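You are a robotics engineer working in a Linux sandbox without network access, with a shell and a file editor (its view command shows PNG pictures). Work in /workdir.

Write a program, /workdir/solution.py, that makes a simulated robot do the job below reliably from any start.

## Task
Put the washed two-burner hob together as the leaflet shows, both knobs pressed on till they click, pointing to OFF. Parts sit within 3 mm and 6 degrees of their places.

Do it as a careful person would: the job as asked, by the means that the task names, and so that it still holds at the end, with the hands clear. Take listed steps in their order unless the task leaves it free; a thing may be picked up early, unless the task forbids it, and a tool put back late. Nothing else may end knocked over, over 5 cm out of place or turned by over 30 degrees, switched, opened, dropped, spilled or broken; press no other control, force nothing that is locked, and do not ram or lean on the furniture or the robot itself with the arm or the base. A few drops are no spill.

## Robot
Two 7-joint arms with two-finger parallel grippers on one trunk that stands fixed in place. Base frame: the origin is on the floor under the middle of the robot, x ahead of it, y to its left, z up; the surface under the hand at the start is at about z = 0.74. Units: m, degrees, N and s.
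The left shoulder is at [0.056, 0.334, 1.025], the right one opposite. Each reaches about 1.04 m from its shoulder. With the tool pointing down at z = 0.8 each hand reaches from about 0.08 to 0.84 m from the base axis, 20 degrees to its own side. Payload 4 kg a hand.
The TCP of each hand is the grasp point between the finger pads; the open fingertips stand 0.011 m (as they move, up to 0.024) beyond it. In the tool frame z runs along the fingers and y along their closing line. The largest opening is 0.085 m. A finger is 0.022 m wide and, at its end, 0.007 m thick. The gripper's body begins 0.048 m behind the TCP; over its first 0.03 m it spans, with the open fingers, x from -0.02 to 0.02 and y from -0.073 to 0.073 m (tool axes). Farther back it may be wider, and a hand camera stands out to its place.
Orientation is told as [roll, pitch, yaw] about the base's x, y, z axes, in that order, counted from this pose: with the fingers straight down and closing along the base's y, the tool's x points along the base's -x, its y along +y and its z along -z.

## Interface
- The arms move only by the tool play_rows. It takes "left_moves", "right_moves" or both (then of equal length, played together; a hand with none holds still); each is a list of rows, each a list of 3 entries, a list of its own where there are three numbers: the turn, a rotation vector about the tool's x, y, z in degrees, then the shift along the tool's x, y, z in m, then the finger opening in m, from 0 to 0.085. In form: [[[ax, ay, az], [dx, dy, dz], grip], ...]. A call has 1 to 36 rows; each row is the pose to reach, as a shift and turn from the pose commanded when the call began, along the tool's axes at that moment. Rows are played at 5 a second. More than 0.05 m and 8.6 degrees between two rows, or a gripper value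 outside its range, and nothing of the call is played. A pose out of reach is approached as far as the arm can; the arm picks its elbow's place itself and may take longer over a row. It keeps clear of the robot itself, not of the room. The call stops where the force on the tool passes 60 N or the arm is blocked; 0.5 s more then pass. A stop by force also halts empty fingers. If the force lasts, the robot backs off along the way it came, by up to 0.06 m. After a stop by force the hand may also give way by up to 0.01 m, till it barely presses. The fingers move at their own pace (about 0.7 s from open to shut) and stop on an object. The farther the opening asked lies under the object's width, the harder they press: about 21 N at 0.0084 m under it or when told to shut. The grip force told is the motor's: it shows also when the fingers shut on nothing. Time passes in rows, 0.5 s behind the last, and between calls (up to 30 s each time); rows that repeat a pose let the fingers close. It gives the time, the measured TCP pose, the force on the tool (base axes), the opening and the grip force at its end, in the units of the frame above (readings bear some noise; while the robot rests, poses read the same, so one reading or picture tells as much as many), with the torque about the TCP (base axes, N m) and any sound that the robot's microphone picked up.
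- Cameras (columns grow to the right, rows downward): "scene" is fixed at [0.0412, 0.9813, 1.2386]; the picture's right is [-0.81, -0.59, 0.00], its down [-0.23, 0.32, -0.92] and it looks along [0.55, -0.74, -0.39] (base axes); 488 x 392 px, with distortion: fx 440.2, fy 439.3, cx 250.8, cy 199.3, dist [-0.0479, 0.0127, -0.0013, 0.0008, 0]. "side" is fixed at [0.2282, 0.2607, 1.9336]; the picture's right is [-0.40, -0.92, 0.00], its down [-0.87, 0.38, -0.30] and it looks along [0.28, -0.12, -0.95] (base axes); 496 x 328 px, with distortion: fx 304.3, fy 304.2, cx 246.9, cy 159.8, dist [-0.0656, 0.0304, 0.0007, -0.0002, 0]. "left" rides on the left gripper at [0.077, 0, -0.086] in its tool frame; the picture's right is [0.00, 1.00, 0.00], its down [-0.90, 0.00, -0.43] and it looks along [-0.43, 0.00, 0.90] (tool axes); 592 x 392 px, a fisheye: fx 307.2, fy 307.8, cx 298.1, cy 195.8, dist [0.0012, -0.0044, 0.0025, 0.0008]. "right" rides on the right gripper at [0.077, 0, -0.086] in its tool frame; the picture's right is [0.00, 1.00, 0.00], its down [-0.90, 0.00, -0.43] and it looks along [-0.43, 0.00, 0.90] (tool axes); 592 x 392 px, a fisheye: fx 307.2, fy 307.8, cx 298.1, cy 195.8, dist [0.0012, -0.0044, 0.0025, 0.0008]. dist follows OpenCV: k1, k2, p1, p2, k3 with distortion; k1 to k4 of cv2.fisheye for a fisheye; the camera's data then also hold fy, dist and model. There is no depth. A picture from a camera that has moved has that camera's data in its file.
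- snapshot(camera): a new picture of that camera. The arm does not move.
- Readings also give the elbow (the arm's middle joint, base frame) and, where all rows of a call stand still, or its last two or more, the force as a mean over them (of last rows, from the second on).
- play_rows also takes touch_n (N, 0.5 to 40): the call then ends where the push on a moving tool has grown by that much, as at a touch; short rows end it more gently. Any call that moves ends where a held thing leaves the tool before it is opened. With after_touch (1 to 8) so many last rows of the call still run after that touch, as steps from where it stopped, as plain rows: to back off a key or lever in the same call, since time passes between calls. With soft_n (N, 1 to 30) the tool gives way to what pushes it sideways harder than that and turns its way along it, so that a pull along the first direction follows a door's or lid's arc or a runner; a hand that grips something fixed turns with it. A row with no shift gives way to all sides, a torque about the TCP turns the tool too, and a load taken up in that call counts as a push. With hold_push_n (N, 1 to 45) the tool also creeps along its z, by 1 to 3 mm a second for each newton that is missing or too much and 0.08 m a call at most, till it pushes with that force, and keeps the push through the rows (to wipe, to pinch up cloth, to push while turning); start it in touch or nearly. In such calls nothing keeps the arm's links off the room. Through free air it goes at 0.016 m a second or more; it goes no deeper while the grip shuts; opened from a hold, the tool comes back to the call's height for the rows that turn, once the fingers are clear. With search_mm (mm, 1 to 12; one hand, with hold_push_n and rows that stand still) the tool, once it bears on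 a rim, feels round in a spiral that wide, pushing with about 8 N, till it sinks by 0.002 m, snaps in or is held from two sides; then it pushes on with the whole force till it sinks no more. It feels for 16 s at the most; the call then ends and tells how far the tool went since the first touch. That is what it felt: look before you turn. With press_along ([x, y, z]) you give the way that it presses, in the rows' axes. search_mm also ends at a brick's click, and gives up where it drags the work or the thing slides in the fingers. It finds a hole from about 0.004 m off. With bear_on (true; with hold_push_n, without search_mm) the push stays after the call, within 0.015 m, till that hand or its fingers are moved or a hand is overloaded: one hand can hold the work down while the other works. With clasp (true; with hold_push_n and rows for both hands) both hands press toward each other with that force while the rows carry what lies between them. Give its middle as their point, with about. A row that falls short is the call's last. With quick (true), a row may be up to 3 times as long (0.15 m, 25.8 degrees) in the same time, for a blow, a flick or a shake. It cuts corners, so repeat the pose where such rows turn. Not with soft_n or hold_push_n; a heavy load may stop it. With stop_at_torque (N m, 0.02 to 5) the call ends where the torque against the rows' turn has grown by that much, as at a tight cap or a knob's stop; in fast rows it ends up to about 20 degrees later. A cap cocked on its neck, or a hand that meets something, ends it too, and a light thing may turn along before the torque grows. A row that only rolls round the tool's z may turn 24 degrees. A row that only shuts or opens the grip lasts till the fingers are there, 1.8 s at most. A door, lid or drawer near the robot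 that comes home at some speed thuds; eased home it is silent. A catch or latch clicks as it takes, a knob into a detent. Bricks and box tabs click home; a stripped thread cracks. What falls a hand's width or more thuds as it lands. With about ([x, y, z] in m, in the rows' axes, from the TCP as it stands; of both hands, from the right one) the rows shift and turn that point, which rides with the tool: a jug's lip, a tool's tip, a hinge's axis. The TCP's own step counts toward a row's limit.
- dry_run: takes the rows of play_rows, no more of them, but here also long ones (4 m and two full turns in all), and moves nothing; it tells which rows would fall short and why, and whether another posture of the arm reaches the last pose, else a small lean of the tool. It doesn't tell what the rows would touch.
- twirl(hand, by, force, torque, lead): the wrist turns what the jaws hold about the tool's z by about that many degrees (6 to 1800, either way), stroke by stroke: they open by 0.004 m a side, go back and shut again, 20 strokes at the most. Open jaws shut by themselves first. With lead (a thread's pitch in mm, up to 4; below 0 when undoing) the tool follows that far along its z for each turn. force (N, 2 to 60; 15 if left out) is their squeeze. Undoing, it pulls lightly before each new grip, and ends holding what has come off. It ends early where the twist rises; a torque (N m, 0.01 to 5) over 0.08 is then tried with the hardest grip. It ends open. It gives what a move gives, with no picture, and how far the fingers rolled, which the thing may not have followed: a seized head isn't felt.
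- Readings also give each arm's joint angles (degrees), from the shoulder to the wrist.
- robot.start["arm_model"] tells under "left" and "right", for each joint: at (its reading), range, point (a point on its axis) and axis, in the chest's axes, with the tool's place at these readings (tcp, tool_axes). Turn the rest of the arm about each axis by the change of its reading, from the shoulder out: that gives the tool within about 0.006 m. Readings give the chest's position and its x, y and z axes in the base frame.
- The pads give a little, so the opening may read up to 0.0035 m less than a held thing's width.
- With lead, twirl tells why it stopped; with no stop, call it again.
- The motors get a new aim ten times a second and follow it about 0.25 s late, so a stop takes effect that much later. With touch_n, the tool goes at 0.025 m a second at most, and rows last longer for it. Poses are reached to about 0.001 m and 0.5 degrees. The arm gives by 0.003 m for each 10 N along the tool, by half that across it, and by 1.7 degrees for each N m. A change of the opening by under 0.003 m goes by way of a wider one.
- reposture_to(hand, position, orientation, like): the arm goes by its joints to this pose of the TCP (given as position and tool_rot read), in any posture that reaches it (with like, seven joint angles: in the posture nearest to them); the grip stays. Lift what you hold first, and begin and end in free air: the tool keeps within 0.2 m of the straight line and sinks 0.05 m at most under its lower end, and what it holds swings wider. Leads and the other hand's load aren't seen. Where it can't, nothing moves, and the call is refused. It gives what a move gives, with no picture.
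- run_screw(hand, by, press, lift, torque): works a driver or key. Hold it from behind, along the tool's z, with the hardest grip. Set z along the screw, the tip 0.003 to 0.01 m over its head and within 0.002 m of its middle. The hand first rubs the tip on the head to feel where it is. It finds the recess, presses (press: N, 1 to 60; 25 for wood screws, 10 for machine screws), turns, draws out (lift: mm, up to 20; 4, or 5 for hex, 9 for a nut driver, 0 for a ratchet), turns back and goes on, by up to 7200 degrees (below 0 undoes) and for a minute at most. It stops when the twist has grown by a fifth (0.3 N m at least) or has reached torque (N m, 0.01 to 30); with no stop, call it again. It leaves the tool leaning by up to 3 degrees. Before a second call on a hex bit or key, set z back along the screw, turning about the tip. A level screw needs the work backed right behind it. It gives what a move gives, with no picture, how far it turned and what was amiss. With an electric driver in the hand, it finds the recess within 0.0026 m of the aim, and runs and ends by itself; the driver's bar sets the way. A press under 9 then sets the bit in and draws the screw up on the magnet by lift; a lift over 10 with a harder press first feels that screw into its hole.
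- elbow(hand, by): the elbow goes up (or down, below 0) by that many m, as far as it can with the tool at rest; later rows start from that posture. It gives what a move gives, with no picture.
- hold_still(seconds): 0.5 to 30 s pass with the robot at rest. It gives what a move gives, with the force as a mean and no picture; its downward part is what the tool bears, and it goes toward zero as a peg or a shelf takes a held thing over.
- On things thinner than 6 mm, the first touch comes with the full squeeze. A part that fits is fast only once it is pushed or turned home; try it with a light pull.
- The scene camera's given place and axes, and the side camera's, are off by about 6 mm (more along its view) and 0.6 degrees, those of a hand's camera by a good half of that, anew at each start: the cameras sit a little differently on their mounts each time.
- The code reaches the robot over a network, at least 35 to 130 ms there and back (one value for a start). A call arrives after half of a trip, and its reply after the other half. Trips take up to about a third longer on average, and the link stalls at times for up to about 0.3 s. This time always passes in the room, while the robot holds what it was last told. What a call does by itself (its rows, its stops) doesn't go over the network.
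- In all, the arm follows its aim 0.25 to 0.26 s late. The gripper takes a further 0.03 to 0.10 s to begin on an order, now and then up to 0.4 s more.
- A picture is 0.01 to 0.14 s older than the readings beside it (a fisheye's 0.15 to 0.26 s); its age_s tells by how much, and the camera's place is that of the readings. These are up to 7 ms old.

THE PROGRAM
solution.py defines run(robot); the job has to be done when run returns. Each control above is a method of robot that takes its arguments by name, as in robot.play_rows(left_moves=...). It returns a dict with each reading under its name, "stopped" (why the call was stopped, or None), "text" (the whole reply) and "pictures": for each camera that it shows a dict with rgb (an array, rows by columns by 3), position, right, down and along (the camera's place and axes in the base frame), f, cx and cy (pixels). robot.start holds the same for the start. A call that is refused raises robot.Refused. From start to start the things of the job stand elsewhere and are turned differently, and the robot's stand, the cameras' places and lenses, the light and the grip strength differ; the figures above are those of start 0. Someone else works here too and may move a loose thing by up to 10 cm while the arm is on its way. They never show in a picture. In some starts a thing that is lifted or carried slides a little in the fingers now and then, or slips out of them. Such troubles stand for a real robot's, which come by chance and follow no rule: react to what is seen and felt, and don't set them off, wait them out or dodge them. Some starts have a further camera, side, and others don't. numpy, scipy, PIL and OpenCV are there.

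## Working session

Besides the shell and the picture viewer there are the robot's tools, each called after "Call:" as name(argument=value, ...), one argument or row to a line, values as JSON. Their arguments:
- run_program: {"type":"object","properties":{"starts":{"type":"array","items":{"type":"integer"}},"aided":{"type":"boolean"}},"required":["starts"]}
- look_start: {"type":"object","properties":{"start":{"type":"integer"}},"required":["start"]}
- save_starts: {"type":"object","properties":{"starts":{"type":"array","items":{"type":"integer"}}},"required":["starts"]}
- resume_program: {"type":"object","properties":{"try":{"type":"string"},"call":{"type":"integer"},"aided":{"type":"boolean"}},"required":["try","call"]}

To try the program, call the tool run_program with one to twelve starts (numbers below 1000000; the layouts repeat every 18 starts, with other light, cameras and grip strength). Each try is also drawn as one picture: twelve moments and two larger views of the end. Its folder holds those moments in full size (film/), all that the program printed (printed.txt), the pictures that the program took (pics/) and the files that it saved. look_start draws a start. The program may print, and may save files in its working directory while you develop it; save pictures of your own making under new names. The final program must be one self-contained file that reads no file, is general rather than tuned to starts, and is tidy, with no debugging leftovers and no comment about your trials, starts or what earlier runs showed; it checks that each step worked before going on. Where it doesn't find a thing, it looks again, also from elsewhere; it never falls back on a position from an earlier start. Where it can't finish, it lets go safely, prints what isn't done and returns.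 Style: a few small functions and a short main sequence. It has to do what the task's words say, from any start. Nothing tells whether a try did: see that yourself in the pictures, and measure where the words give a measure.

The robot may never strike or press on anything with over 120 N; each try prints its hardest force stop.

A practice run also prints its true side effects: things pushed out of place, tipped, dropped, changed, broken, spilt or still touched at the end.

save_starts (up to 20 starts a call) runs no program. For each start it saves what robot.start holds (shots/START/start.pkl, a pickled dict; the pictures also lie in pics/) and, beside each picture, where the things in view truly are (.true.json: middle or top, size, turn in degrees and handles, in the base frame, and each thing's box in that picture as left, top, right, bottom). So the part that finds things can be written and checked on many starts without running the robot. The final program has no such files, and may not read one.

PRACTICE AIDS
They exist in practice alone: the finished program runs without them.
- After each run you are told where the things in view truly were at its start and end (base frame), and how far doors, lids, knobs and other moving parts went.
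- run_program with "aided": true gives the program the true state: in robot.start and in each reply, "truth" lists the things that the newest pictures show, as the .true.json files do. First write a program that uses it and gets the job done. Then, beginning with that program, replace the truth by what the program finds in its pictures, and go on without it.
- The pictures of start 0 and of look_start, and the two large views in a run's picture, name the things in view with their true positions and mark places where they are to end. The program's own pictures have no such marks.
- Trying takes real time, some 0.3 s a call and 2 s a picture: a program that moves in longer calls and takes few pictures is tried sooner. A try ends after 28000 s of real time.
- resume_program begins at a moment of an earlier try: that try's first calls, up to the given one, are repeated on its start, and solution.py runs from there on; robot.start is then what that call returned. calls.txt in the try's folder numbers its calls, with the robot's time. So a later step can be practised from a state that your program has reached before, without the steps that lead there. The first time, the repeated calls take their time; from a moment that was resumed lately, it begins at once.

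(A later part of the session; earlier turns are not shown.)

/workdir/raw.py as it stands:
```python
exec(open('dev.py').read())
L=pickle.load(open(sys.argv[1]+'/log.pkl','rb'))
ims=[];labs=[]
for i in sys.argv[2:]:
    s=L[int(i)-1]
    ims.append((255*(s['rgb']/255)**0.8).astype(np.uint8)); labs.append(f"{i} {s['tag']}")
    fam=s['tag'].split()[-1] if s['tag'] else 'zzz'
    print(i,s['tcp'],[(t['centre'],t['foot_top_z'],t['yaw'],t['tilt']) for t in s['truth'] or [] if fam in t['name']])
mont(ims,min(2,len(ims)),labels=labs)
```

```bash
cd /workdir && for r in 15 3; do grep -E "=====|in hand|grip|STOP|seat " runs/019_start$r/notes.txt | cut -c1-110; done; sed -n 1,3p runs/019_start15/calls.txt
```

```text
[94s #16] ===== left big cup
[141s #18] grip 59.2 27.9
[147s #19] in hand [ 0.669  0.249 -0.669] [0.075 0.262 0.011] 0.834 w 59.5
[150s #20] in hand [-0.107  0.122  0.336] [ 0.222 -0.028  0.03 ] 0.84 w 59.5
[156s #20] seat True [ 0.128 -0.217  0.624] [0.7 0.2 0.6]
[161s #21] ===== right small cup
[191s #23] grip 48.3 28.0
[198s #24] in hand [-0.65  -0.184  0.163] [0.225 0.053 0.   ] 0.774 w 48.3
[201s #25] in hand [ 0.193 -0.388  0.015] [ 0.121 -0.008 -0.   ] 0.76 w 48.3
[206s #25] seat False [-0.272  0.797  0.12 ] [-2.  -0.5  4.7]
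[212s #26] ===== left dish
[234s #28] grip 15.0 27.3
[237s #28] STOP stopped in row 5 (left hand): the held thing left the tool; the commanded pose is now the meas
[266s #31] grip 17.4 28.0
[273s #32] in hand [0.263 0.775 0.305] [-1.449 -0.07  -0.001] 0.7 w 15.2
[279s #33] in hand [0.489 0.761 0.508] [-0.34   0.117 -0.004] 0.718 w 15.2
[282s #34] in hand [-0.149  0.015  0.152] [-0.028 -0.052  0.002] 0.692 w 15.2
[287s #34] seat False [-0.3 -0.5  6.3] [-0.8 -0.4  0.6]
[292s #35] ===== right dish
[316s #37] grip 16.1 28.5
[322s #38] in hand [ 1.094 -0.473  0.129] [ 0.168 -0.23  -0.002] 0.781 w 15.0
[328s #39] in hand [-0.095 -0.426  0.017] [-0.102  0.239  0.002] 0.732 w 15.0
[330s #40] in hand [ 0.075  0.045 -0.01 ] [ 0.043 -0.056 -0.   ] 0.755 w 15.0
[336s #40] seat False [-0.3 -0.2  6.3] [ 1.1  0.  -1.2]
[342s #41] ===== left big crown
[370s #43] grip 58.0 27.7
[373s #43] STOP stopped in row 7 (left hand): the held thing left the tool; the commanded pose is now the meas
[419s #46] grip 57.7 27.6
[426s #47] in hand [ 0.484 -0.102 -1.018] [ 0.011  0.596 -0.001] 0.856 w 57.7
[429s #48] in hand [-0.111  0.107  0.035] [-0.119 -0.16   0.018] 0.836 w 57.7
[434s #48] seat False [-0.601  0.137  1.228] [-0.9  0.9  5.1]
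[440s #49] ===== right small crown
[465s #51] grip 47.8 27.7
[468s #51] STOP stopped in row 3 (right hand): the held thing left the tool; the commanded pose is now the mea
[517s #54] grip 46.9 27.4
[524s #55] in hand [ 0.793 -0.213 -0.879] [0.242 1.154 0.001] 0.876 w 46.9
[526s #56] in hand [ 0.138  0.228 -0.774] [-0.166  0.049  0.003] 0.888 w 46.9
[532s #56] seat True [1.036 0.273 1.279] [ 0.1 -0.4  0.2]
[536s #57] ===== left big disc
[560s #59] grip 60.0 27.5
[567s #60] in hand [-0.385 -0.085 -0.523] [ 0.214 -0.349 -0.031] 0.971 w 60.0
[570s #61] in hand [0.094 0.002 0.403] [ 0.035 -0.056 -0.005] 0.971 w 60.0
[575s #61] seat False [0.615 0.092 0.026] [-0.7  0.5  2.4]
[581s #62] ===== right small disc
[605s #64] grip 47.6 27.5
[611s #65] in hand [-0.328  0.151  0.73 ] [-0.458 -0.899 -0.001] 0.981 w 47.6
[613s #66] in hand [ 0.498 -0.012 -0.718] [-0.132  0.193 -0.004] 0.904 w 47.6
[618s #66] seat False [0.017 0.484 0.273] [-1.  -0.3  4.7]
[623s #67] ===== left rest
[648s #69] grip 46.3 27.9
[655s #70] in hand [-0.557 -1.04  -0.153] [ 0.025 -0.086 -0.116] 0.764 w 46.3
[657s #71] in hand [ 0.464  0.457 -0.404] [0.036 0.121 0.574] 0.776 w 46.3
[663s #71] seat False [-0.5 -0.7  1.8] [-0.1 -0.3 -2.1]
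[668s #72] ===== right rest
[694s #74] grip 45.9 28.2
[697s #74] STOP stopped in row 7 (right hand): the held thing left the tool; the commanded pose is now the mea
[735s #77] grip 45.8 27.1
[742s #77] STOP stopped in row 13 (right hand): the held thing left the tool; the commanded pose is now the me
[800s #83] grip 45.7 27.7
[805s #84] in hand [0.087 0.625 0.1  ] [ 0.051 -0.059 -0.036] 0.816 w 45.7
[808s #85] in hand [-0.304 -0.251 -0.125] [-0.021  0.003 -0.005] 0.818 w 45.7
[813s #85] seat False [-0.4 -0.3  1.5] [ 0.3  0.3 -2. ]
[818s #86] ===== left knob
[834s #88] grip 32.9 27.7
[839s #89] in hand [-0.3  0.1  1.7] [-0.152  0.925  1.255] 0.974 w 32.9
[842s #90] in hand [0.13  0.075 0.189] [-0.13   0.193  0.168] 0.948 w 32.9
[847s #90] seat False [ 0.662 -0.908 -0.774] [-1.  -1.   2.5]
[851s #90] STOP stopped in row 5 (right hand): it sank and bears again, or is held from two sides; the command
[856s #91] ===== right knob
[872s #93] grip 31.5 28.3
[876s #94] in hand [ 2.4 -0.3  0.2] [ 0.201 -1.208  1.184] 0.784 w 31.1
[878s #95] in hand [-2.2  0.1  4.8] [-0.   1.8  1.5] 0.909 w 31.1
[884s #95] seat True [ 0.499  0.293 -1.11 ] [0.3 0.  0.6]
[92s #16] ===== left big cup
[138s #18] grip 60.1 42.0
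[144s #19] in hand [ 0.601 -0.864 -0.478] [ 0.352  0.219 -0.002] 0.781 w 60.1
[147s #20] in hand [-0.005 -0.002  0.039] [-0.196  0.079  0.002] 0.825 w 60.1
[152s #20] seat False [ 0.197 -0.482  0.341] [-0.7 -0.5  2.9]
[158s #21] ===== right small cup
[188s #23] grip 47.8 42.9
[194s #24] in hand [ 0.295 -0.193 -0.921] [ 0.212  0.306 -0.031] 0.631 w 47.8
[197s #25] in hand [0.133 0.188 0.225] [-0.177  0.074  0.026] 0.639 w 47.8
[202s #25] seat False [-0.517  0.098  0.318] [-0.9 -0.3  2.4]
[208s #26] ===== left dish
[232s #28] grip 16.1 43.3
[241s #29] in hand [ 0.   1.6 -1. ] [-0.354 -0.297  0.001] 0.738 w 14.8
[247s #30] in hand [ 0.37   0.413 -0.063] [-0.467 -0.128 -0.001] 0.689 w 14.8
[250s #31] in hand [-0.132 -0.089  0.731] [-0.185 -0.686  0.012] 0.685 w 14.8
[255s #31] seat False [ 0.5 -0.5  6.9] [-0.4  0.1  1.2]
[260s #32] ===== right dish
[284s #34] grip 16.6 42.5
[303s #35] in hand [-1.5 -0.  -0.7] [ 0.207 -0.086 -0.   ] 0.788 w 14.4
[310s #36] in hand poor 0.439
[310s #36] in hand [-0.1 -1.   4.7] [3.4 0.1 1.9] 0.741 w 14.4
[315s #37] in hand [-0.108  0.417  0.069] [-0.168 -0.164 -0.01 ] 0.717 w 14.4
[320s #37] seat False [ 0.8 -0.9  5.8] [-0.7 -0.8 -0.8]
[325s #38] ===== left big crown
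[350s #40] grip 59.2 42.8
[356s #41] in hand [-0.   1.7 -0.4] [0.09  0.717 0.001] 0.797 w 59.2
[358s #42] in hand [-0.399 -0.093 -0.373] [ 0.003 -0.091 -0.   ] 0.793 w 59.2
[364s #42] seat True [ 1.184 -0.044  0.872] [-0.5 -0.1 -0.6]
[368s #43] ===== right small crown
[384s #45] grip 47.3 42.3
[386s #45] STOP stopped in row 7 (left hand): the held thing left the tool; the commanded pose is now the meas
[415s #48] grip 46.4 42.3
[424s #49] in hand [ 2.2  1.4 -1.2] [ 0.428  0.878 -0.057] 0.841 w 46.4
[426s #50] in hand [ 0.646  0.196 -0.667] [-0.146  0.441  0.028] 0.816 w 46.4
[432s #50] seat True [ 0.2 -0.2  1.7] [-1.   0.6 -0.1]
[437s #51] ===== left big disc
[456s #53] grip 59.2 42.6
[462s #54] in hand [0.333 1.498 0.326] [-0.586 -0.697  0.003] 0.97 w 59.2
[464s #55] in hand [-0.309  0.327  0.215] [ 0.026 -0.508  0.006] 0.882 w 59.2
[469s #55] seat False [ 0.748 -0.453 -0.113] [-1.   0.8  4.3]
[475s #56] ===== right small disc
[497s #58] grip 47.4 42.5
[503s #59] in hand [-0.122 -0.153  0.195] [-0.484 -0.629  0.07 ] 1.0 w 47.4
[505s #60] in hand [ 0.207  0.036 -0.334] [ 0.077 -0.033 -0.01 ] 0.981 w 47.4
[510s #60] seat False [0.991 0.189 0.267] [ 0.4 -0.2  3.1]
[516s #61] ===== left rest
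[542s #63] grip 46.1 42.6
[549s #64] in hand [-0.35  -1.44   0.309] [ 0.533  0.331 -0.096] 0.832 w 46.1
[552s #65] in hand [ 0.235 -0.104 -0.193] [ 0.09  -0.043 -0.024] 0.792 w 46.1
[557s #65] seat False [-0.3 -1.1  2.1] [-0.8 -0.6 -3.1]
[562s #66] ===== right rest
[588s #68] grip 46.1 42.1
[596s #69] in hand [-0.071  0.904 -0.547] [-0.093  0.023 -0.042] 0.764 w 46.1
[598s #70] in hand [0.157 0.156 0.128] [-0.009 -0.019 -0.043] 0.761 w 46.1
[603s #70] seat False [-0.2  0.6  1.7] [ 0.8 -0.6 -2.6]
[608s #71] ===== left knob
[633s #73] grip 32.5 42.9
[638s #74] in hand [0.1 1.6 1.3] [-0.233  0.646  1.165] 0.923 w 32.5
[640s #75] in hand [0.026 0.116 0.207] [ 0.326 -0.01   0.327] 0.921 w 32.5
[645s #75] seat True [ 0.7 -0.3  6.3] [-0.5 -0.1  1.3]
[647s #75] STOP stopped in row 5 (left hand): it sank and bears again, or is held from two sides; the commande
[656s #77] ===== right knob
[671s #79] grip 32.5 42.8
[680s #80] in hand [-1.5 -0.7  1.7] [0.034 0.578 1.487] 0.892 w 32.5
[682s #81] in hand [ 0.255 -0.497 -0.037] [ 0.189  0.103 -0.044] 0.895 w 32.5
[687s #81] seat True [-0.1 -0.1  6.7] [-0.2 -0.1  0.5]
[690s #81] STOP stopped in row 5 (left hand): it sank and bears again, or is held from two sides; the commande
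1 0.8 s play_rows
2 5.0 s reposture_to
3 5.8 s play_rows
```

```bash
cd /workdir && python raw.py runs/019_start15 78 81 82 83
```

```text
78 [ 0.658 -0.246  0.932] [([0.691, 0.108, 0.824], [0.801, 0.847], -89.0, 0), ([0.706, -0.222, 0.837], [0.8, 0.873], 90.0, 11)]
81 [ 0.673 -0.212  1.002] [([0.691, 0.108, 0.824], [0.801, 0.847], -89.0, 0), ([0.706, -0.222, 0.837], [0.8, 0.873], 90.0, 11)]
82 [ 0.666 -0.272  0.91 ] [([0.691, 0.108, 0.824], [0.801, 0.847], -89.0, 0), ([0.706, -0.222, 0.837], [0.8, 0.873], 90.0, 11)]
83 [ 0.666 -0.272  0.884] [([0.691, 0.108, 0.824], [0.801, 0.847], -89.0, 0), ([0.706, -0.222, 0.837], [0.8, 0.873], 90.0, 11)]
```

View /workdir/v/a.png

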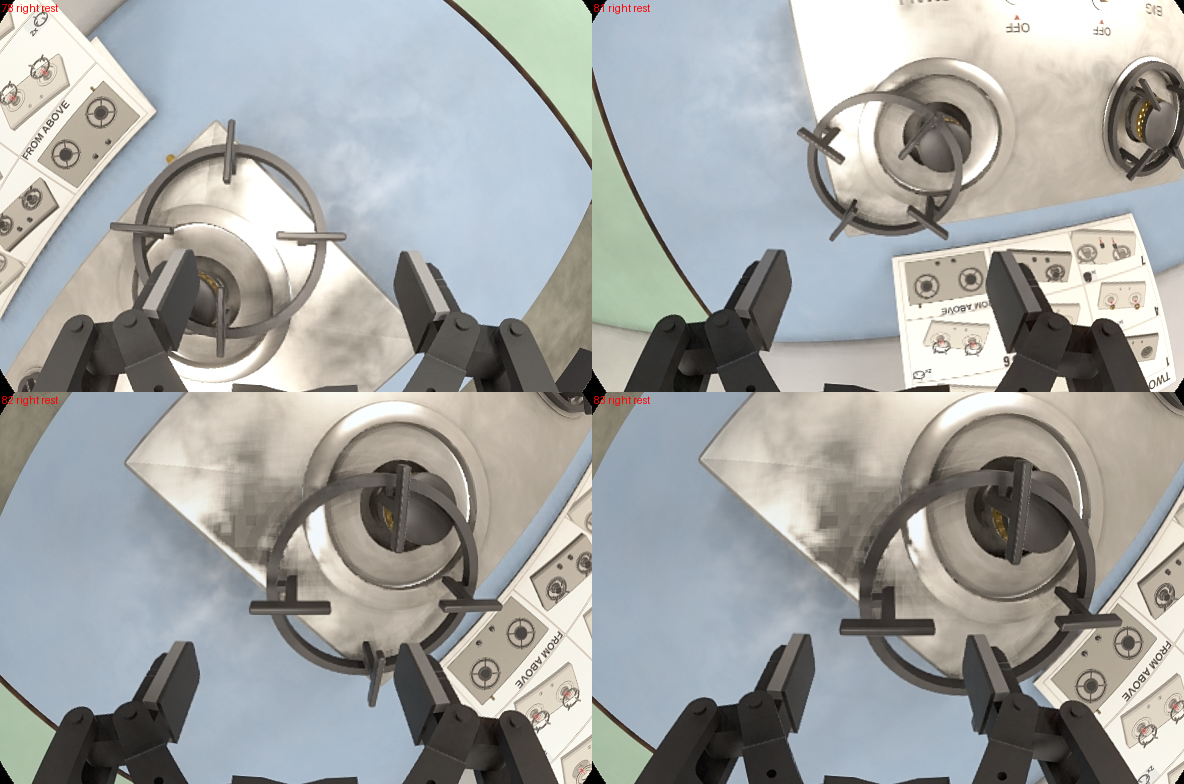

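```bash
cd /workdir && cat build.sh && wc -l src/*.py && cat src/a_motion.py src/b_view.py
```

```text
#!/bin/bash
cd /workdir
if [ "$1" = final ]; then cat src/*.py | grep -v '# DEBUG' > solution.py; else cat src/*.py > solution.py; fi
python -c "import ast;ast.parse(open('solution.py').read())" && wc -l solution.py
  212 src/a_motion.py
  134 src/b_view.py
  166 src/c_parts.py
   74 src/d_hob.py
  111 src/e_plan.py
  319 src/f_job.py
 1016 total
import pickle  # DEBUG
from dataclasses import dataclass
import cv2
import numpy as np
from scipy.ndimage import gaussian_filter1d, map_coordinates, maximum_filter
from scipy.optimize import least_squares
from scipy.spatial.transform import Rotation

UP = np.array([0.0, 0.0, 1.0])
TOOL_DOWN = np.diag([-1.0, 1.0, -1.0])
OPEN = 0.085
CAMERA_IN_TOOL = np.array([0.077, 0.0, -0.086])
TOOL_LENGTH = 0.31
WRIST_REACH = 0.712
CELL = 0.0015
TABLE = 0.74
HOB_HEIGHT = 0.066
WELL = np.array([0.0, 0.135, 0.0])
STEM = np.array([-0.134, 0.05, 0.0])
CLEAR = 0.055
SEARCH_SPOTS = [(0.0, 0.135), (-0.13, 0.13), (-0.25, 0.15), (-0.15, 0.38), (0.1, 0.38)]

LOG, ERR, TAG, NOW, TRUTH = [], [], [''], [0], [None]; NOTES = open('notes.txt', 'w')  # DEBUG
def note(*a): print(f'[{NOW[0]:.0f}s #{len(LOG)}]', *[np.array2string(x, precision=3 if 0 < np.abs(x).max() < 1.5 else 1, suppress_small=True) if isinstance(x, np.ndarray) else round(float(x), 3) if isinstance(x, (float, np.floating)) else x for x in a], file=NOTES, flush=True)  # DEBUG


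class Trouble(Exception):
    """A step did not go as it should."""


def wrap(degrees):
    return (degrees + 180.0) % 360.0 - 180.0


def heading(v):
    return np.degrees(np.arctan2(v[1], v[0]))


def unit(degrees):
    return np.array([np.cos(np.radians(degrees)), np.sin(np.radians(degrees)), 0.0])


def turn(axis, degrees):
    return Rotation.from_rotvec(np.asarray(axis) * degrees, degrees=True).as_matrix()


def slant(R):
    """The angle between the z axis of R and the vertical."""
    return np.degrees(np.arctan2(np.hypot(R[0, 2], R[1, 2]), R[2, 2]))


def tool_axes(yaw, lean_x=0.0, lean_y=0.0):
    """The tool's axes when it is yawed about the vertical and then leant over about a level axis."""
    return turn([lean_x, lean_y, 0.0], 1.0) @ turn(UP, yaw) @ TOOL_DOWN


def yaw_and_lean(R):
    """The inverse of tool_axes."""
    axis = np.array([R[1, 2], -R[0, 2]])
    lean = axis / max(np.linalg.norm(axis), 1e-9) * slant(-R)
    return np.array([heading([R[1, 1] - R[0, 0], -R[0, 1] - R[1, 0]]), *lean])


def at_height(p, z):
    return np.array([p[0], p[1], z])


def fingertip(opening):
    """How far the fingertips stand beyond the TCP."""
    return np.interp(opening, [0.015, 0.03, 0.045, 0.06, 0.085], [0.0242, 0.0236, 0.0219, 0.0189, 0.011])


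class Arm:
    """One arm. p and R are the measured pose; aim_p and aim_R the pose last commanded."""

    def __init__(self, robot, name):
        self.robot, self.name = robot, name
        self.side = 1 if name == 'left' else -1
        self.shoulder = np.array(robot.start['chest position']) + robot.start['arm_model'][name]['point'][1]
        self.grip = OPEN
        self.mount, self.hob, self.held, self.parked, self.sounds = np.zeros(6), None, None, False, ''
        self.read(robot.start)
        self.aim_p, self.aim_R = self.p, self.R

    def read(self, reply):
        self.reply = reply  # DEBUG
        NOW[0] = reply['time_s']  # DEBUG
        if reply.get('heard'): note('HEARD', reply.get('heard'))  # DEBUG
        if reply.get('truth'): TRUTH[0] = reply['truth']  # DEBUG
        self.p = np.array(reply[self.name + '_position'], float)
        self.R = Rotation.from_euler('xyz', reply[self.name + '_tool_rot'], degrees=True).as_matrix() @ TOOL_DOWN
        self.width = reply[self.name + '_gripper_width']
        self.force = np.array(reply[self.name + '_force'], float)  # DEBUG
        self.sounds += str(reply.get('heard') or '')
        return reply

    def bearing(self, p):
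        return heading(np.asarray(p)[:2] - self.shoulder[:2])

    def wrist_turn(self, p, R):
        """The tool's yaw counted from the arm's own bearing, in the sense in which the wrist is free."""
        return (self.side * (yaw_and_lean(R)[0] - self.bearing(p)) + 40) % 360 - 40

    def strain(self, p, R):
        """How near a pose is to the arm's limits: 0 when at ease, infinite when out of reach."""
        wrist = p - TOOL_LENGTH * R[:, 2] - self.shoulder
        twist = self.wrist_turn(p, R)
        margins = np.array([(WRIST_REACH - np.linalg.norm(wrist)) / 0.03, (np.hypot(*wrist[:2]) - 0.24) / 0.06,
                            (twist + 15) / 30, (295 - twist) / 30])
        return np.inf if margins.min() < 0 else 3 * np.sum(np.maximum(1 - margins, 0) ** 2)

    def angles(self, p, R):
        return np.array([self.bearing(p) + self.side * self.wrist_turn(p, R), *yaw_and_lean(R)[1:]])

    def play(self, poses, **options):
        """Play poses given in the base frame, and keep track of the commanded pose."""
        rows = [[Rotation.from_matrix(self.aim_R.T @ R).as_rotvec(degrees=True).tolist(),
                 (self.aim_R.T @ (p - self.aim_p)).tolist(), self.grip] for p, R in poses]
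        reply = self.read(self.robot.play_rows(**{self.name + '_moves': rows}, **options))
        if reply['stopped'] and 'touch_n' not in options: note('STOP', reply['stopped'])  # DEBUG
        self.parked = False
        way = poses[-1][0] - self.aim_p
        if reply['stopped']:
            way = way * ((self.p - self.aim_p) @ way) / max(way @ way, 1e-12)
        self.aim_p, self.aim_R = self.aim_p + way, poses[-1][1]
        ERR.append((self.name, reply['time_s'], np.linalg.norm(way), bool(reply['stopped']), self.p, self.p - self.aim_p, Rotation.from_matrix(self.R @ self.aim_R.T).as_rotvec(degrees=True), reply[self.name + '_joint angles']))  # DEBUG
        if not self.is_at(self.aim_p, self.aim_R) or 'hold_push_n' in options or 'measured' in (reply['stopped'] or ''):
            if 'hold_push_n' not in options: note('resync', self.name, (self.p - self.aim_p) * 1000, ERR[-1][6])  # DEBUG
            self.aim_p, self.aim_R = self.p, self.R
        return reply['stopped']

    def is_at(self, p, R):
        return np.linalg.norm(self.p - p) < 0.008 and Rotation.from_matrix(self.R @ R.T).magnitude() < 0.035

    def holds(self):
        return self.grip == 0 and self.width > 0.002

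    def take(self, part):
        """Note how a part lies in the fingers."""
        self.held = Part(part.kind, (part.p - self.p) @ self.R, self.R.T @ part.R, part.share)

    def load(self):
        """The held part where it is now."""
        return Part(self.held.kind, self.p + self.R @ self.held.p, self.R @ self.held.R, self.held.share)

    def carrying(self, p, R):
        """The tool's pose that brings the held part to a pose."""
        axes = R @ self.held.R.T
        return p - axes @ self.held.p, axes

    def glide(self, p, R=None, step=0.04, **options):
        """Go straight to a pose; tell why the arm stopped early, if it did."""
        p, R = np.asarray(p, float), self.aim_R if R is None else R
        for _ in range(12):
            p0, a0, a1 = self.aim_p, self.angles(self.aim_p, self.aim_R), self.angles(p, R)
            count = int(max(np.linalg.norm(p - p0) / step, np.linalg.norm(a1 - a0) / 7.5)) + 1
            poses = [(p0 + (p - p0) * t, tool_axes(*(a0 + (a1 - a0) * t)))
                     for t in np.arange(1, min(count, 20) + 1) / count]
            stopped = self.play(poses, **options)
            if stopped or count <= 20:
                return stopped
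        return 'out of reach'

    def move(self, p, R=None, **options):
        """Go straight to a pose through free air, and make sure of being there."""
        R = self.aim_R if R is None else R
        stopped = self.glide(p, R, **options)
        if stopped or not self.is_at(p, R):
            raise Trouble(f'the {self.name} arm did not get to {np.round(p, 3)}: {stopped or "out of reach"}')

    def travel(self, p, R, height, **options):
        """Go up to a safe height, across, and down to a pose."""
        if self.aim_p[2] < height - 0.004:
            self.move(at_height(self.aim_p, height), **options)
        self.move(at_height(p, max(height, p[2])), R, **options)
        if p[2] < height:
            self.move(p, R, **options)

    def park(self):
        """Go to the arm's own side, out of the other's way, and into its usual posture."""
        self.grip = OPEN
        self.glide(np.array([min(self.aim_p[0], 0.6), self.aim_p[1], max(self.aim_p[2], 1.0)]))
        self.aim_p, self.aim_R = np.array([0.33, self.side * 0.5, 1.05]), tool_axes(self.side * 90)
        self.read(self.robot.reposture_to(hand=self.name, position=self.aim_p.tolist(),
                                          orientation=[0, 0, self.side * 90], like=[-80, 8, -58, 102, 6, 74, 112]))
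        self.parked = True

    def set_grip(self, opening):
        self.grip = float(np.clip(opening, 0, OPEN))
        self.play([(self.aim_p, self.aim_R)])

    def picture(self):
        self.read(self.robot.hold_still(seconds=0.5))
        reply = self.robot.snapshot(camera=self.name)
        if reply.get('truth'): TRUTH[0] = reply['truth']  # DEBUG
        shot = reply['pictures'][self.name]
        shot.update(tcp=self.p, R=self.R, width=self.width, arm=self.name)
        LOG.append(dict(shot, mount=self.mount, tag=TAG[0], t=self.reply['time_s'], truth=reply.get('truth')))  # DEBUG
        return shot

    def look(self):
        return View(self.picture(), self.mount)

    def viewpoint(self, target, twist, lean, distance):
        """The pose that shows a point above the fingers, with the wrist turned, leaning outward at least by lean."""
        out = self.bearing(target)
        for lean in range(lean, 50, 5):
            R = turn(unit(out - 90), lean) @ tool_axes(out + self.side * twist)
            p = target - R @ (CAMERA_IN_TOOL + distance * np.array([-0.31, 0.0, 0.95]))
            if self.strain(p, R) < 2:
                break
        return p, R


class View:
    """A hand camera's picture, with the camera's place corrected by the calibrated mount."""

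    def __init__(self, shot, mount):
        self.shot = shot
        self.rgb = shot['rgb'].astype(np.float32)
        self.set_mount(mount)
        self.clear = self.clear_of_hand()

    def set_mount(self, mount):
        axes = np.array([self.shot[k] for k in ('right', 'down', 'along')], float).T
        self.eye = np.asarray(self.shot['position'], float) + axes @ mount[:3]
        self.axes = axes @ turn(mount[3:], 1.0)

    def project(self, points):
        x, y, z = np.moveaxis((points - self.eye) @ self.axes, -1, 0)
        r = np.hypot(x, y) + 1e-12
        angle = np.arctan2(r, z)
        scale = angle * np.polyval([*self.shot['dist'][::-1], 1.0], angle ** 2) / r
        return np.stack([self.shot['f'] * x * scale + self.shot['cx'],
                         self.shot['fy'] * y * scale + self.shot['cy']], -1)

    def clear_of_hand(self):
        """A mask of the pixels that the gripper does not cover."""
        half, tip = self.shot['width'] / 2, fingertip(self.shot['width'])
        links = [[(0.0115, half, half + 0.008, tip), (0.0115, half, half + 0.008, tip - 0.04)],
                 [(0.008, half, half + 0.015, tip - 0.005), (0.008, half, half + 0.015, tip - 0.04)],
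                 [(0.014, half, half + 0.018, tip - 0.036), (0.02, half - 0.003, half + 0.035, tip - 0.048),
                  (0.02, 0.008, 0.078, -0.085)],
                 [(0.018, 0.0, 0.03, -0.046), (0.038, 0.0, 0.04, -0.09)]]
        mask = np.ones(self.rgb.shape[:2], np.uint8)
        for link in links:
            for side in (-1, 1):
                corners = np.array([[x, side * y, z] for dx, y0, y1, z in link
                                    for x in (-dx, dx) for y in np.linspace(y0, y1, 4)])
                outline = self.project(self.shot['tcp'] + corners @ self.shot['R'].T)
                cv2.fillConvexPoly(mask, cv2.convexHull(np.round(outline).astype(np.int32)), 0)
        rows, columns = np.indices(mask.shape)
        mask[np.hypot(columns - self.shot['cx'], rows - self.shot['cy']) > 1.05 * self.shot['f']] = 0
        return cv2.erode(mask, np.ones((7, 7), np.uint8), borderValue=0)

    def sees(self, pixels):
        return map_coordinates(self.clear, [pixels[..., 1], pixels[..., 0]], order=0) > 0

    def colours(self, pixels):
        return np.stack([map_coordinates(self.rgb[..., k], [pixels[..., 1], pixels[..., 0]], order=1, mode='nearest')
                         for k in range(3)], -1)

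    def unfold(self, origin, axes, shape):
        """A plane as a map whose rows go along its x axis and columns along its y axis, and where it is seen."""
        grid = origin + np.moveaxis(np.indices(shape), 0, -1) @ axes.T[:2] * CELL
        pixels = self.project(grid).astype(np.float32)
        return cv2.remap(self.rgb, pixels, None, cv2.INTER_LINEAR), cv2.remap(self.clear, pixels, None, cv2.INTER_NEAREST)


def circle(radius, z, facing=0, inward=False, step=0):
    """Edge samples in mm: point, normal, the side they show from (1 near, -1 far, 0 all), brightness step outward."""
    count = int(np.clip(radius * 3, 20, 120))
    out = np.array([unit(a) for a in np.arange(count) * 360 / count])
    return np.hstack([(radius * out + z * UP) / 1000, -out if inward else out, np.tile([facing, step], (count, 1))])


def band(radius, low, high, inward=False):
    """The outline of a round wall: its lower edge on the near side, its upper edge on the far side."""
    return np.vstack([circle(radius, low, 1, inward), circle(radius, high, -1, inward)])


def spoke(angle, start, end, half_width, z, facing=0, step=0):
    """The two long edges of a bar that points away from the middle."""
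    return np.array([[*((r * unit(angle) + half_width * unit(angle + side) + z * UP) / 1000), *unit(angle + side),
                      facing, step] for r in np.linspace(start, end, 12) for side in (-90, 90)])


def placed(edges, centre, R):
    """Edge samples of a shape, carried to a pose."""
    return np.hstack([centre + edges[:, :3] @ R.T, edges[:, 3:6] @ R.T, edges[:, 6:]])


def edge_profiles(view, edges, span, spacing=0.5):
    """For the samples in sight: index, pixel, the picture's normal, and how edge-like it is along that normal."""
    points, normals = edges[:, :3], edges[:, 3:6]
    pixels = view.project(points)
    sight = view.eye - points
    facing = np.sum(normals * sight, 1) / np.linalg.norm(sight, axis=1)
    index = np.flatnonzero((edges[:, 6] * facing >= 0) & view.sees(pixels))
    points, normals, pixels = points[index], normals[index], pixels[index]
    along = view.project(points + 1e-4 * np.cross(UP, normals)) - pixels
    across = along[:, ::-1] * [1, -1] / np.linalg.norm(along, axis=1, keepdims=True)
    across *= np.sign(np.sum(across * (view.project(points + 1e-4 * normals) - pixels), 1, keepdims=True))
    offsets = np.arange(-span - 2, span + 2 + spacing / 2, spacing)
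    probes = pixels[:, None] + offsets[:, None] * across[:, None]
    colours = view.colours(probes)
    slope = gaussian_filter1d(colours, 0.7 / spacing, axis=1, order=1) / spacing
    strength = np.linalg.norm(slope, axis=2) * view.sees(probes)
    strength[slope.sum(2) * edges[index, 7:8] < 0] = 0
    margin = int(2 / spacing)
    return index, pixels, across, offsets[margin:-margin], strength[:, margin:-margin]


def match_edges(view, edges, span):
    """The picture's edge next to each sample: index, pixel and normal, and how many samples were in sight."""
    index, pixels, across, offsets, strength = edge_profiles(view, edges, span)
    peaks = (strength[:, 1:-1] >= strength[:, :-2]) & (strength[:, 1:-1] > strength[:, 2:]) & (strength[:, 1:-1] > 2.0)
    merit = peaks * np.sqrt(strength[:, 1:-1]) * np.exp(-(offsets[1:-1] / span) ** 2)
    rows = np.flatnonzero(merit.max(1, initial=0) > 0)
    best = merit[rows].argmax(1) + 1
    before, peak, after = (strength[rows, best + k] for k in (-1, 0, 1))
    offset = offsets[best] + 0.25 * (before - after) / (before - 2 * peak + after)
    return index[rows], pixels[rows] + offset[:, None] * across[rows], across[rows], len(index)


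def fit(views, model, guess, spread, spans=(5, 3, 2, 1.5)):
    """Fit model(x), which gives edge samples, to the pictures. Gives x and the share of samples that lie on an edge."""
    guess, spread = np.asarray(guess, float), np.asarray(spread, float)
    x = np.zeros(len(guess))

    def misses(x, matches):
        edges = model(guess + x * spread)
        return np.concatenate([np.sum((view.project(edges[index, :3]) - pixels) * across, 1)
                               for view, (index, pixels, across, _) in zip(views, matches)])

    def residuals(x, matches, scale):
        miss = misses(x, matches)
        return np.concatenate([np.sign(miss) * scale * np.sqrt(np.log1p((miss / scale) ** 2)), 0.7 * x])

    for span in spans:
        edges = model(guess + x * spread)
        matches = [match_edges(view, edges, span) for view in views]
        x = least_squares(residuals, x, args=(matches, span / 4), method='lm', max_nfev=12 * (len(x) + 1),
                          xtol=1e-4, ftol=1e-4).x
    on_edge = np.sum(np.abs(misses(x, matches)) < 0.8)
    return guess + x * spread, on_edge / max(sum(match[3] for match in matches), 0.15 * len(edges))
```

```bash
cd /workdir && cat src/c_parts.py src/d_hob.py
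```

```text
@dataclass(eq=False)
class Kind:
    """A kind of part. Lengths in m, heights from the part's foot; rings and spokes are its edge samples."""
    name: str
    family: str
    radius: float
    height: float
    rings: np.ndarray
    spokes: np.ndarray

    @property
    def edges(self):
        return np.vstack([self.rings, self.spokes])


def kind(name, radius, height, rings, spokes=()):
    return Kind(name, name.split()[-1], radius / 1000, height / 1000, np.vstack(rings), np.reshape(spokes, (-1, 8)))


KINDS = {k.name: k for k in [
    kind('big cup', 30, 37, [circle(30, 37), circle(30, 27, 1), circle(23.3, 36.4), circle(5.8, 27.2, step=1)]),
    kind('small cup', 24, 37, [circle(24, 37), circle(24, 27, 1), circle(17.3, 36.4), circle(5.8, 27.2, step=1)]),
    kind('big crown', 30, 17, [circle(29.1, 16.7), circle(29.85, 6, 1), circle(16.5, 16.6, -1, True)]),
    kind('small crown', 24, 17, [circle(23.15, 16.7), circle(23.85, 6, 1), circle(11.55, 16.6, -1, True)]),
    kind('big disc', 30, 14, [band(30, 5.5, 11.6)]),
    kind('small disc', 24, 14, [band(24, 5.5, 11.6)]),
    kind('dish', 78, 13, [band(77.85, 11, 11.7), circle(62.55, 12.1), circle(62.45, 3.5, 1, True),
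                          circle(34.95, 2.5), circle(35, -0.4, 1, True)]),
    kind('rest', 73, 46, [band(73, 8.3, 18), band(66, 8.3, 18, True)],
         [spoke(a, 38, 62, 2.45, z, facing) for a in (0, 90, 180, 270) for z, facing in ((38, 1), (45.7, -1))]),
    kind('knob', 17, 22, [circle(14.5, 22, 1, step=-1), circle(15.2, 22, -1), circle(17.7, 0, 1)],
         [spoke(0, 2, 13, 1.62, 22.2, step=-1)])]}


@dataclass(eq=False)
class Part:
    """A part as seen: the middle of its foot, its axes, and the share of its edges that were found."""
    kind: Kind
    p: np.ndarray
    R: np.ndarray
    share: float


def edge_field(view, origin, axes, shape):
    """The edges on a plane, as complex numbers: twice their direction, and a sharpness below 1."""
    colours, seen = view.unfold(origin, axes, shape)
    colours = cv2.GaussianBlur(colours, (0, 0), 0.7)
    slope = (cv2.Sobel(colours, -1, 0, 1) + 1j * cv2.Sobel(colours, -1, 1, 0)) / 8
    energy = np.sum(np.abs(slope) ** 2, 2)
    around = np.maximum(cv2.dilate(energy, np.ones((3, 3), np.uint8)), 2.5 * cv2.blur(energy, (7, 7)))
    return seen * np.sum(slope ** 2, 2) / (around + 16)


def likely_places(view, shapes, centre, axes, reach, count=16):
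    """For each shape, the scores and places where its edges match best when it stands on a plane round centre."""
    half = int((reach + max(np.abs(edges[:, :2]).max() for edges in shapes)) / CELL)
    origin, shape = centre - axes @ [half * CELL, half * CELL, 0], (2 * half + 1, 2 * half + 1)
    within = np.abs(np.indices(shape) - half).max(0) * CELL <= reach
    fields = {}
    for edges in shapes:
        levels, cells = np.round(edges[:, 2] / 0.002), np.round(edges[:, :2] / CELL).astype(int)
        size = np.abs(cells).max()
        score = np.zeros(shape, np.float32)
        for level in set(levels):
            if level not in fields:
                fields[level] = edge_field(view, origin + 0.002 * level * axes[:, 2], axes, shape)
            stencil = np.zeros((2 * size + 1, 2 * size + 1), np.complex64)
            np.add.at(stencil, tuple((cells + size).T), (levels == level) * (edges[:, 3] + 1j * edges[:, 4]) ** 2)
            score += sum(cv2.filter2D(part(fields[level]).copy(), -1, part(stencil).copy()) for part in (np.real, np.imag))
        score *= within / np.sum(np.where(edges[:, 6] == 0, 1.0, 0.5))
        peaks = np.argwhere((score == maximum_filter(score, 5)) & (score > 0.12))
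        yield sorted(((score[i, j], origin + axes @ [i * CELL, j * CELL, 0]) for i, j in peaks), key=lambda peak: -peak[0])[:count]


def ring_colours(view, p, R, radius, z, count=72):
    """The colours all round a circle of a part; not a number where the hand hides them."""
    ring = np.array([radius * unit(a) + z * UP for a in np.arange(count) * 360 / count])
    pixels = view.project(p + ring @ R.T)
    return np.where(view.sees(pixels)[:, None], view.colours(pixels), np.nan)


def looks_like(view, kind, p, R):
    """Whether a pose shows this kind's looks: a crown is brass, a cup has a hole, a disc is plain, a knob is marked."""
    if kind.family in ('dish', 'rest'):
        return True
    face = np.array([ring_colours(view, p, R, r * kind.radius, kind.height - 0.001, 36)
                     for r in np.linspace(0.05, 0.85, 9)])
    floor = kind.height - 0.01 * (kind.family == 'cup')
    middle, around = (ring_colours(view, p, R, r, floor).mean(1) for r in (0.002, 0.0095))
    if np.isnan(face).mean() > 0.3 or np.isnan(around).any():
        return False
    red, green, blue = np.moveaxis(face, -1, 0)
    brass = np.nanpercentile((np.minimum(red, green) - blue) / (green + 10), 88) > 0.25
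    plain = np.percentile(np.nan_to_num(np.abs(np.diff(np.log(face.mean(2) + 15), 2, axis=0))).max(0), 75) < 0.16
    holed = middle.mean() < 0.6 * np.median(around)
    marked = gaussian_filter1d(around, 1, mode='wrap').max() > 1.2 * (np.percentile(around, 80) + 4)
    return {'crown': brass, 'cup': holed and not brass, 'disc': plain, 'knob': marked and not brass}[kind.family]


def spoke_turn(view, kind, p, R):
    """How far a knob's mark or a rest's arms are turned from the x axis of R."""
    if kind.family == 'knob':
        tones = sum(ring_colours(view, p, R, r, kind.height, 120).mean(1) for r in (0.006, 0.009, 0.012))
        return 3.0 * np.argmax(gaussian_filter1d(np.nan_to_num(tones), 2, mode='wrap'))
    angles = np.arange(0, 90, 2.0)
    strengths = [np.sum(np.minimum(edge_profiles(view, placed(kind.spokes, p, R @ turn(UP, a)), 0.5)[4].max(1), 25))
                 for a in angles]
    return angles[np.argmax(strengths)]


def measure(views, kind, p, R, spread, spans=(4, 2.5, 1.5)):
    """Fit a part's pose. spread tells how unsure it is: shifts along and turns about the axes of R."""
    def pose(x):
        return p + R @ x[:3], R @ turn(x[3:], 1.0)

    x, share = fit(views, lambda x: placed(kind.edges, *pose(x)), np.zeros(6), spread, spans)
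    return Part(kind, *pose(x), share)


def gap(a, b):
    """The level distance between two places."""
    return np.linalg.norm(a[:2] - b[:2])


def distinct(parts):
    """Of parts that claim the same spot, the one that was seen best."""
    kept = []
    for part in sorted(parts, key=lambda part: -part.share - 2 * part.kind.radius):
        if all(gap(part.p, other.p) > 0.8 * min(part.kind.radius + other.kind.radius, 0.06) for other in kept):
            kept.append(part)
    return kept


def confirm(view, kind, p, R, tilt):
    """The part that a rough pose belongs to, or None. tilt is how unsure its slant is, in degrees."""
    if not looks_like(view, kind, p, R):
        return None
    if len(kind.spokes):
        R = R @ turn(UP, spoke_turn(view, kind, p, R))
    part = measure([view], kind, p, R, [0.003, 0.003, 0.001 + tilt / 1000, tilt, tilt, 5], (4 + tilt, 4, 2.5, 1.5))
    if part.share > (0.75 if kind.family == 'disc' else 0.55) and looks_like(view, kind, part.p, part.R):
        return part


def find_parts(view, kinds, centre, reach, allowed):
    """The parts that stand upright on the level of centre, up to reach away from it along x and y."""
    places = likely_places(view, [kind.rings for kind in kinds], centre, np.eye(3), reach)
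    found = [confirm(view, kind, p, np.eye(3), 0.1) for kind, best in zip(kinds, places) for _, p in best if allowed(p)]
    return distinct(filter(None, found))


def find_askew(view, kind, planes, reach, allowed=lambda p: True):
    """The best sighting of a part that stands on one of the planes (a point and axes each), or None."""
    places = [(score, p, R) for centre, R in planes
              for score, p in next(likely_places(view, [kind.rings], centre, R, reach, 3))
              if allowed(p) and looks_like(view, kind, p, R)]
    places.sort(key=lambda place: -place[0])
    found = [confirm(view, kind, p, R, 4) for _, p, R in places[:8]]
    return max(filter(None, found), key=lambda part: part.share, default=None)


def tilts(step, rings):
    """No tilt, and rings of tilts to all sides."""
    return [turn(unit(60 * k / max(ring, 1)), step * ring) for ring in range(rings + 1) for k in range(max(6 * ring, 1))]


WELL_RIM = circle(65.85, 0, step=1)
SOCKETS = {'big': np.vstack([circle(23.55, -18.15, step=-1), circle(20.05, -18.15, step=1)]),
           'small': np.vstack([circle(19.55, -18.15, step=-1), circle(16.0, -18.15, step=1)])}
WASHER = band(12, 0, 2)


class Hob:
    """The hob's frame: midway between the wells on the top plate, x to the back, y to the left."""

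    def __init__(self, p, yaw, big_side=1):
        self.p, self.yaw, self.R, self.big_side = np.asarray(p, float), yaw, turn(UP, yaw), big_side
        self.table = self.p[2] - HOB_HEIGHT

    def point(self, local):
        return self.p + self.R @ local

    def local(self, p):
        return (p - self.p) @ self.R

    def covers(self, p):
        x, y, _ = self.local(p)
        return x > -0.167 and abs(y) < 0.25

    def size(self, side):
        return 'big' if side == self.big_side else 'small'

    def edges(self, details=True):
        """The edge samples of the bare hob."""
        edges = [placed(WELL_RIM, self.point(WELL * [1, side, 1]), self.R) for side in (1, -1)]
        for side in (1, -1) * details:
            edges.append(placed(SOCKETS[self.size(side)], self.point(WELL * [1, side, 1]), self.R))
            edges.append(placed(WASHER, self.point(STEM * [1, side, 1]), self.R))
        return np.vstack(edges)


def find_hob(views):
    """The hob, told by its two dark wells, or None."""
    wells = []
    for view in views:
        below = at_height(view.eye + 0.1 * view.axes[:, 2], TABLE + HOB_HEIGHT)
        for _, p in next(likely_places(view, [WELL_RIM], below, np.eye(3), 0.3, 6)):
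            inner, middle, outer = (ring_colours(view, p, np.eye(3), r, 0).mean(1) for r in (0.04, 0.058, 0.074))
            if np.mean(np.maximum(inner, middle) < 0.7 * outer) > 0.6 and all(gap(p, well) > 0.02 for well in wells):
                wells.append(p)
    fits = [fit(views, lambda x: Hob(x[:3], x[3]).edges(False), [*(a + b) / 2, heading(a - b) - 90],
                [0.005, 0.005, 0.005, 2], (8, 5, 3))
            for a in wells for b in wells if a[1] > b[1] and abs(gap(a, b) - 2 * WELL[1]) < 0.02]
    if fits:
        x = max(fits, key=lambda result: result[1])[0]
        return Hob(x[:3], x[3])


def calibrate(shots, hob):
    """Fit the camera's mount and the hob's pose together, to pictures of the wells taken from several sides."""
    views = [View(shot, np.zeros(6)) for shot in shots]

    def refine(x, big_side, details, spans):
        def model(x):
            for view in views:
                view.set_mount(x[:6])
            return Hob(x[6:9], x[9], big_side).edges(details)

        return (*fit(views, model, x, [0.004] * 3 + [0.5] * 3 + [0.005] * 3 + [1], spans), big_side)

    rough = refine([*np.zeros(6), *hob.p, hob.yaw], 1, False, (14, 8, 4, 2))[0]
    x, share, big_side = max((refine(rough, side, True, (3, 2, 1.5)) for side in (1, -1)), key=lambda result: result[1])
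    return x[:6], Hob(x[6:9], x[9], big_side), share


def on_table(hob, view, centre, reach):
    """The parts that a picture shows upright on the table."""
    return find_parts(view, KINDS.values(), at_height(centre, hob.table), reach, lambda p: not hob.covers(p))
```

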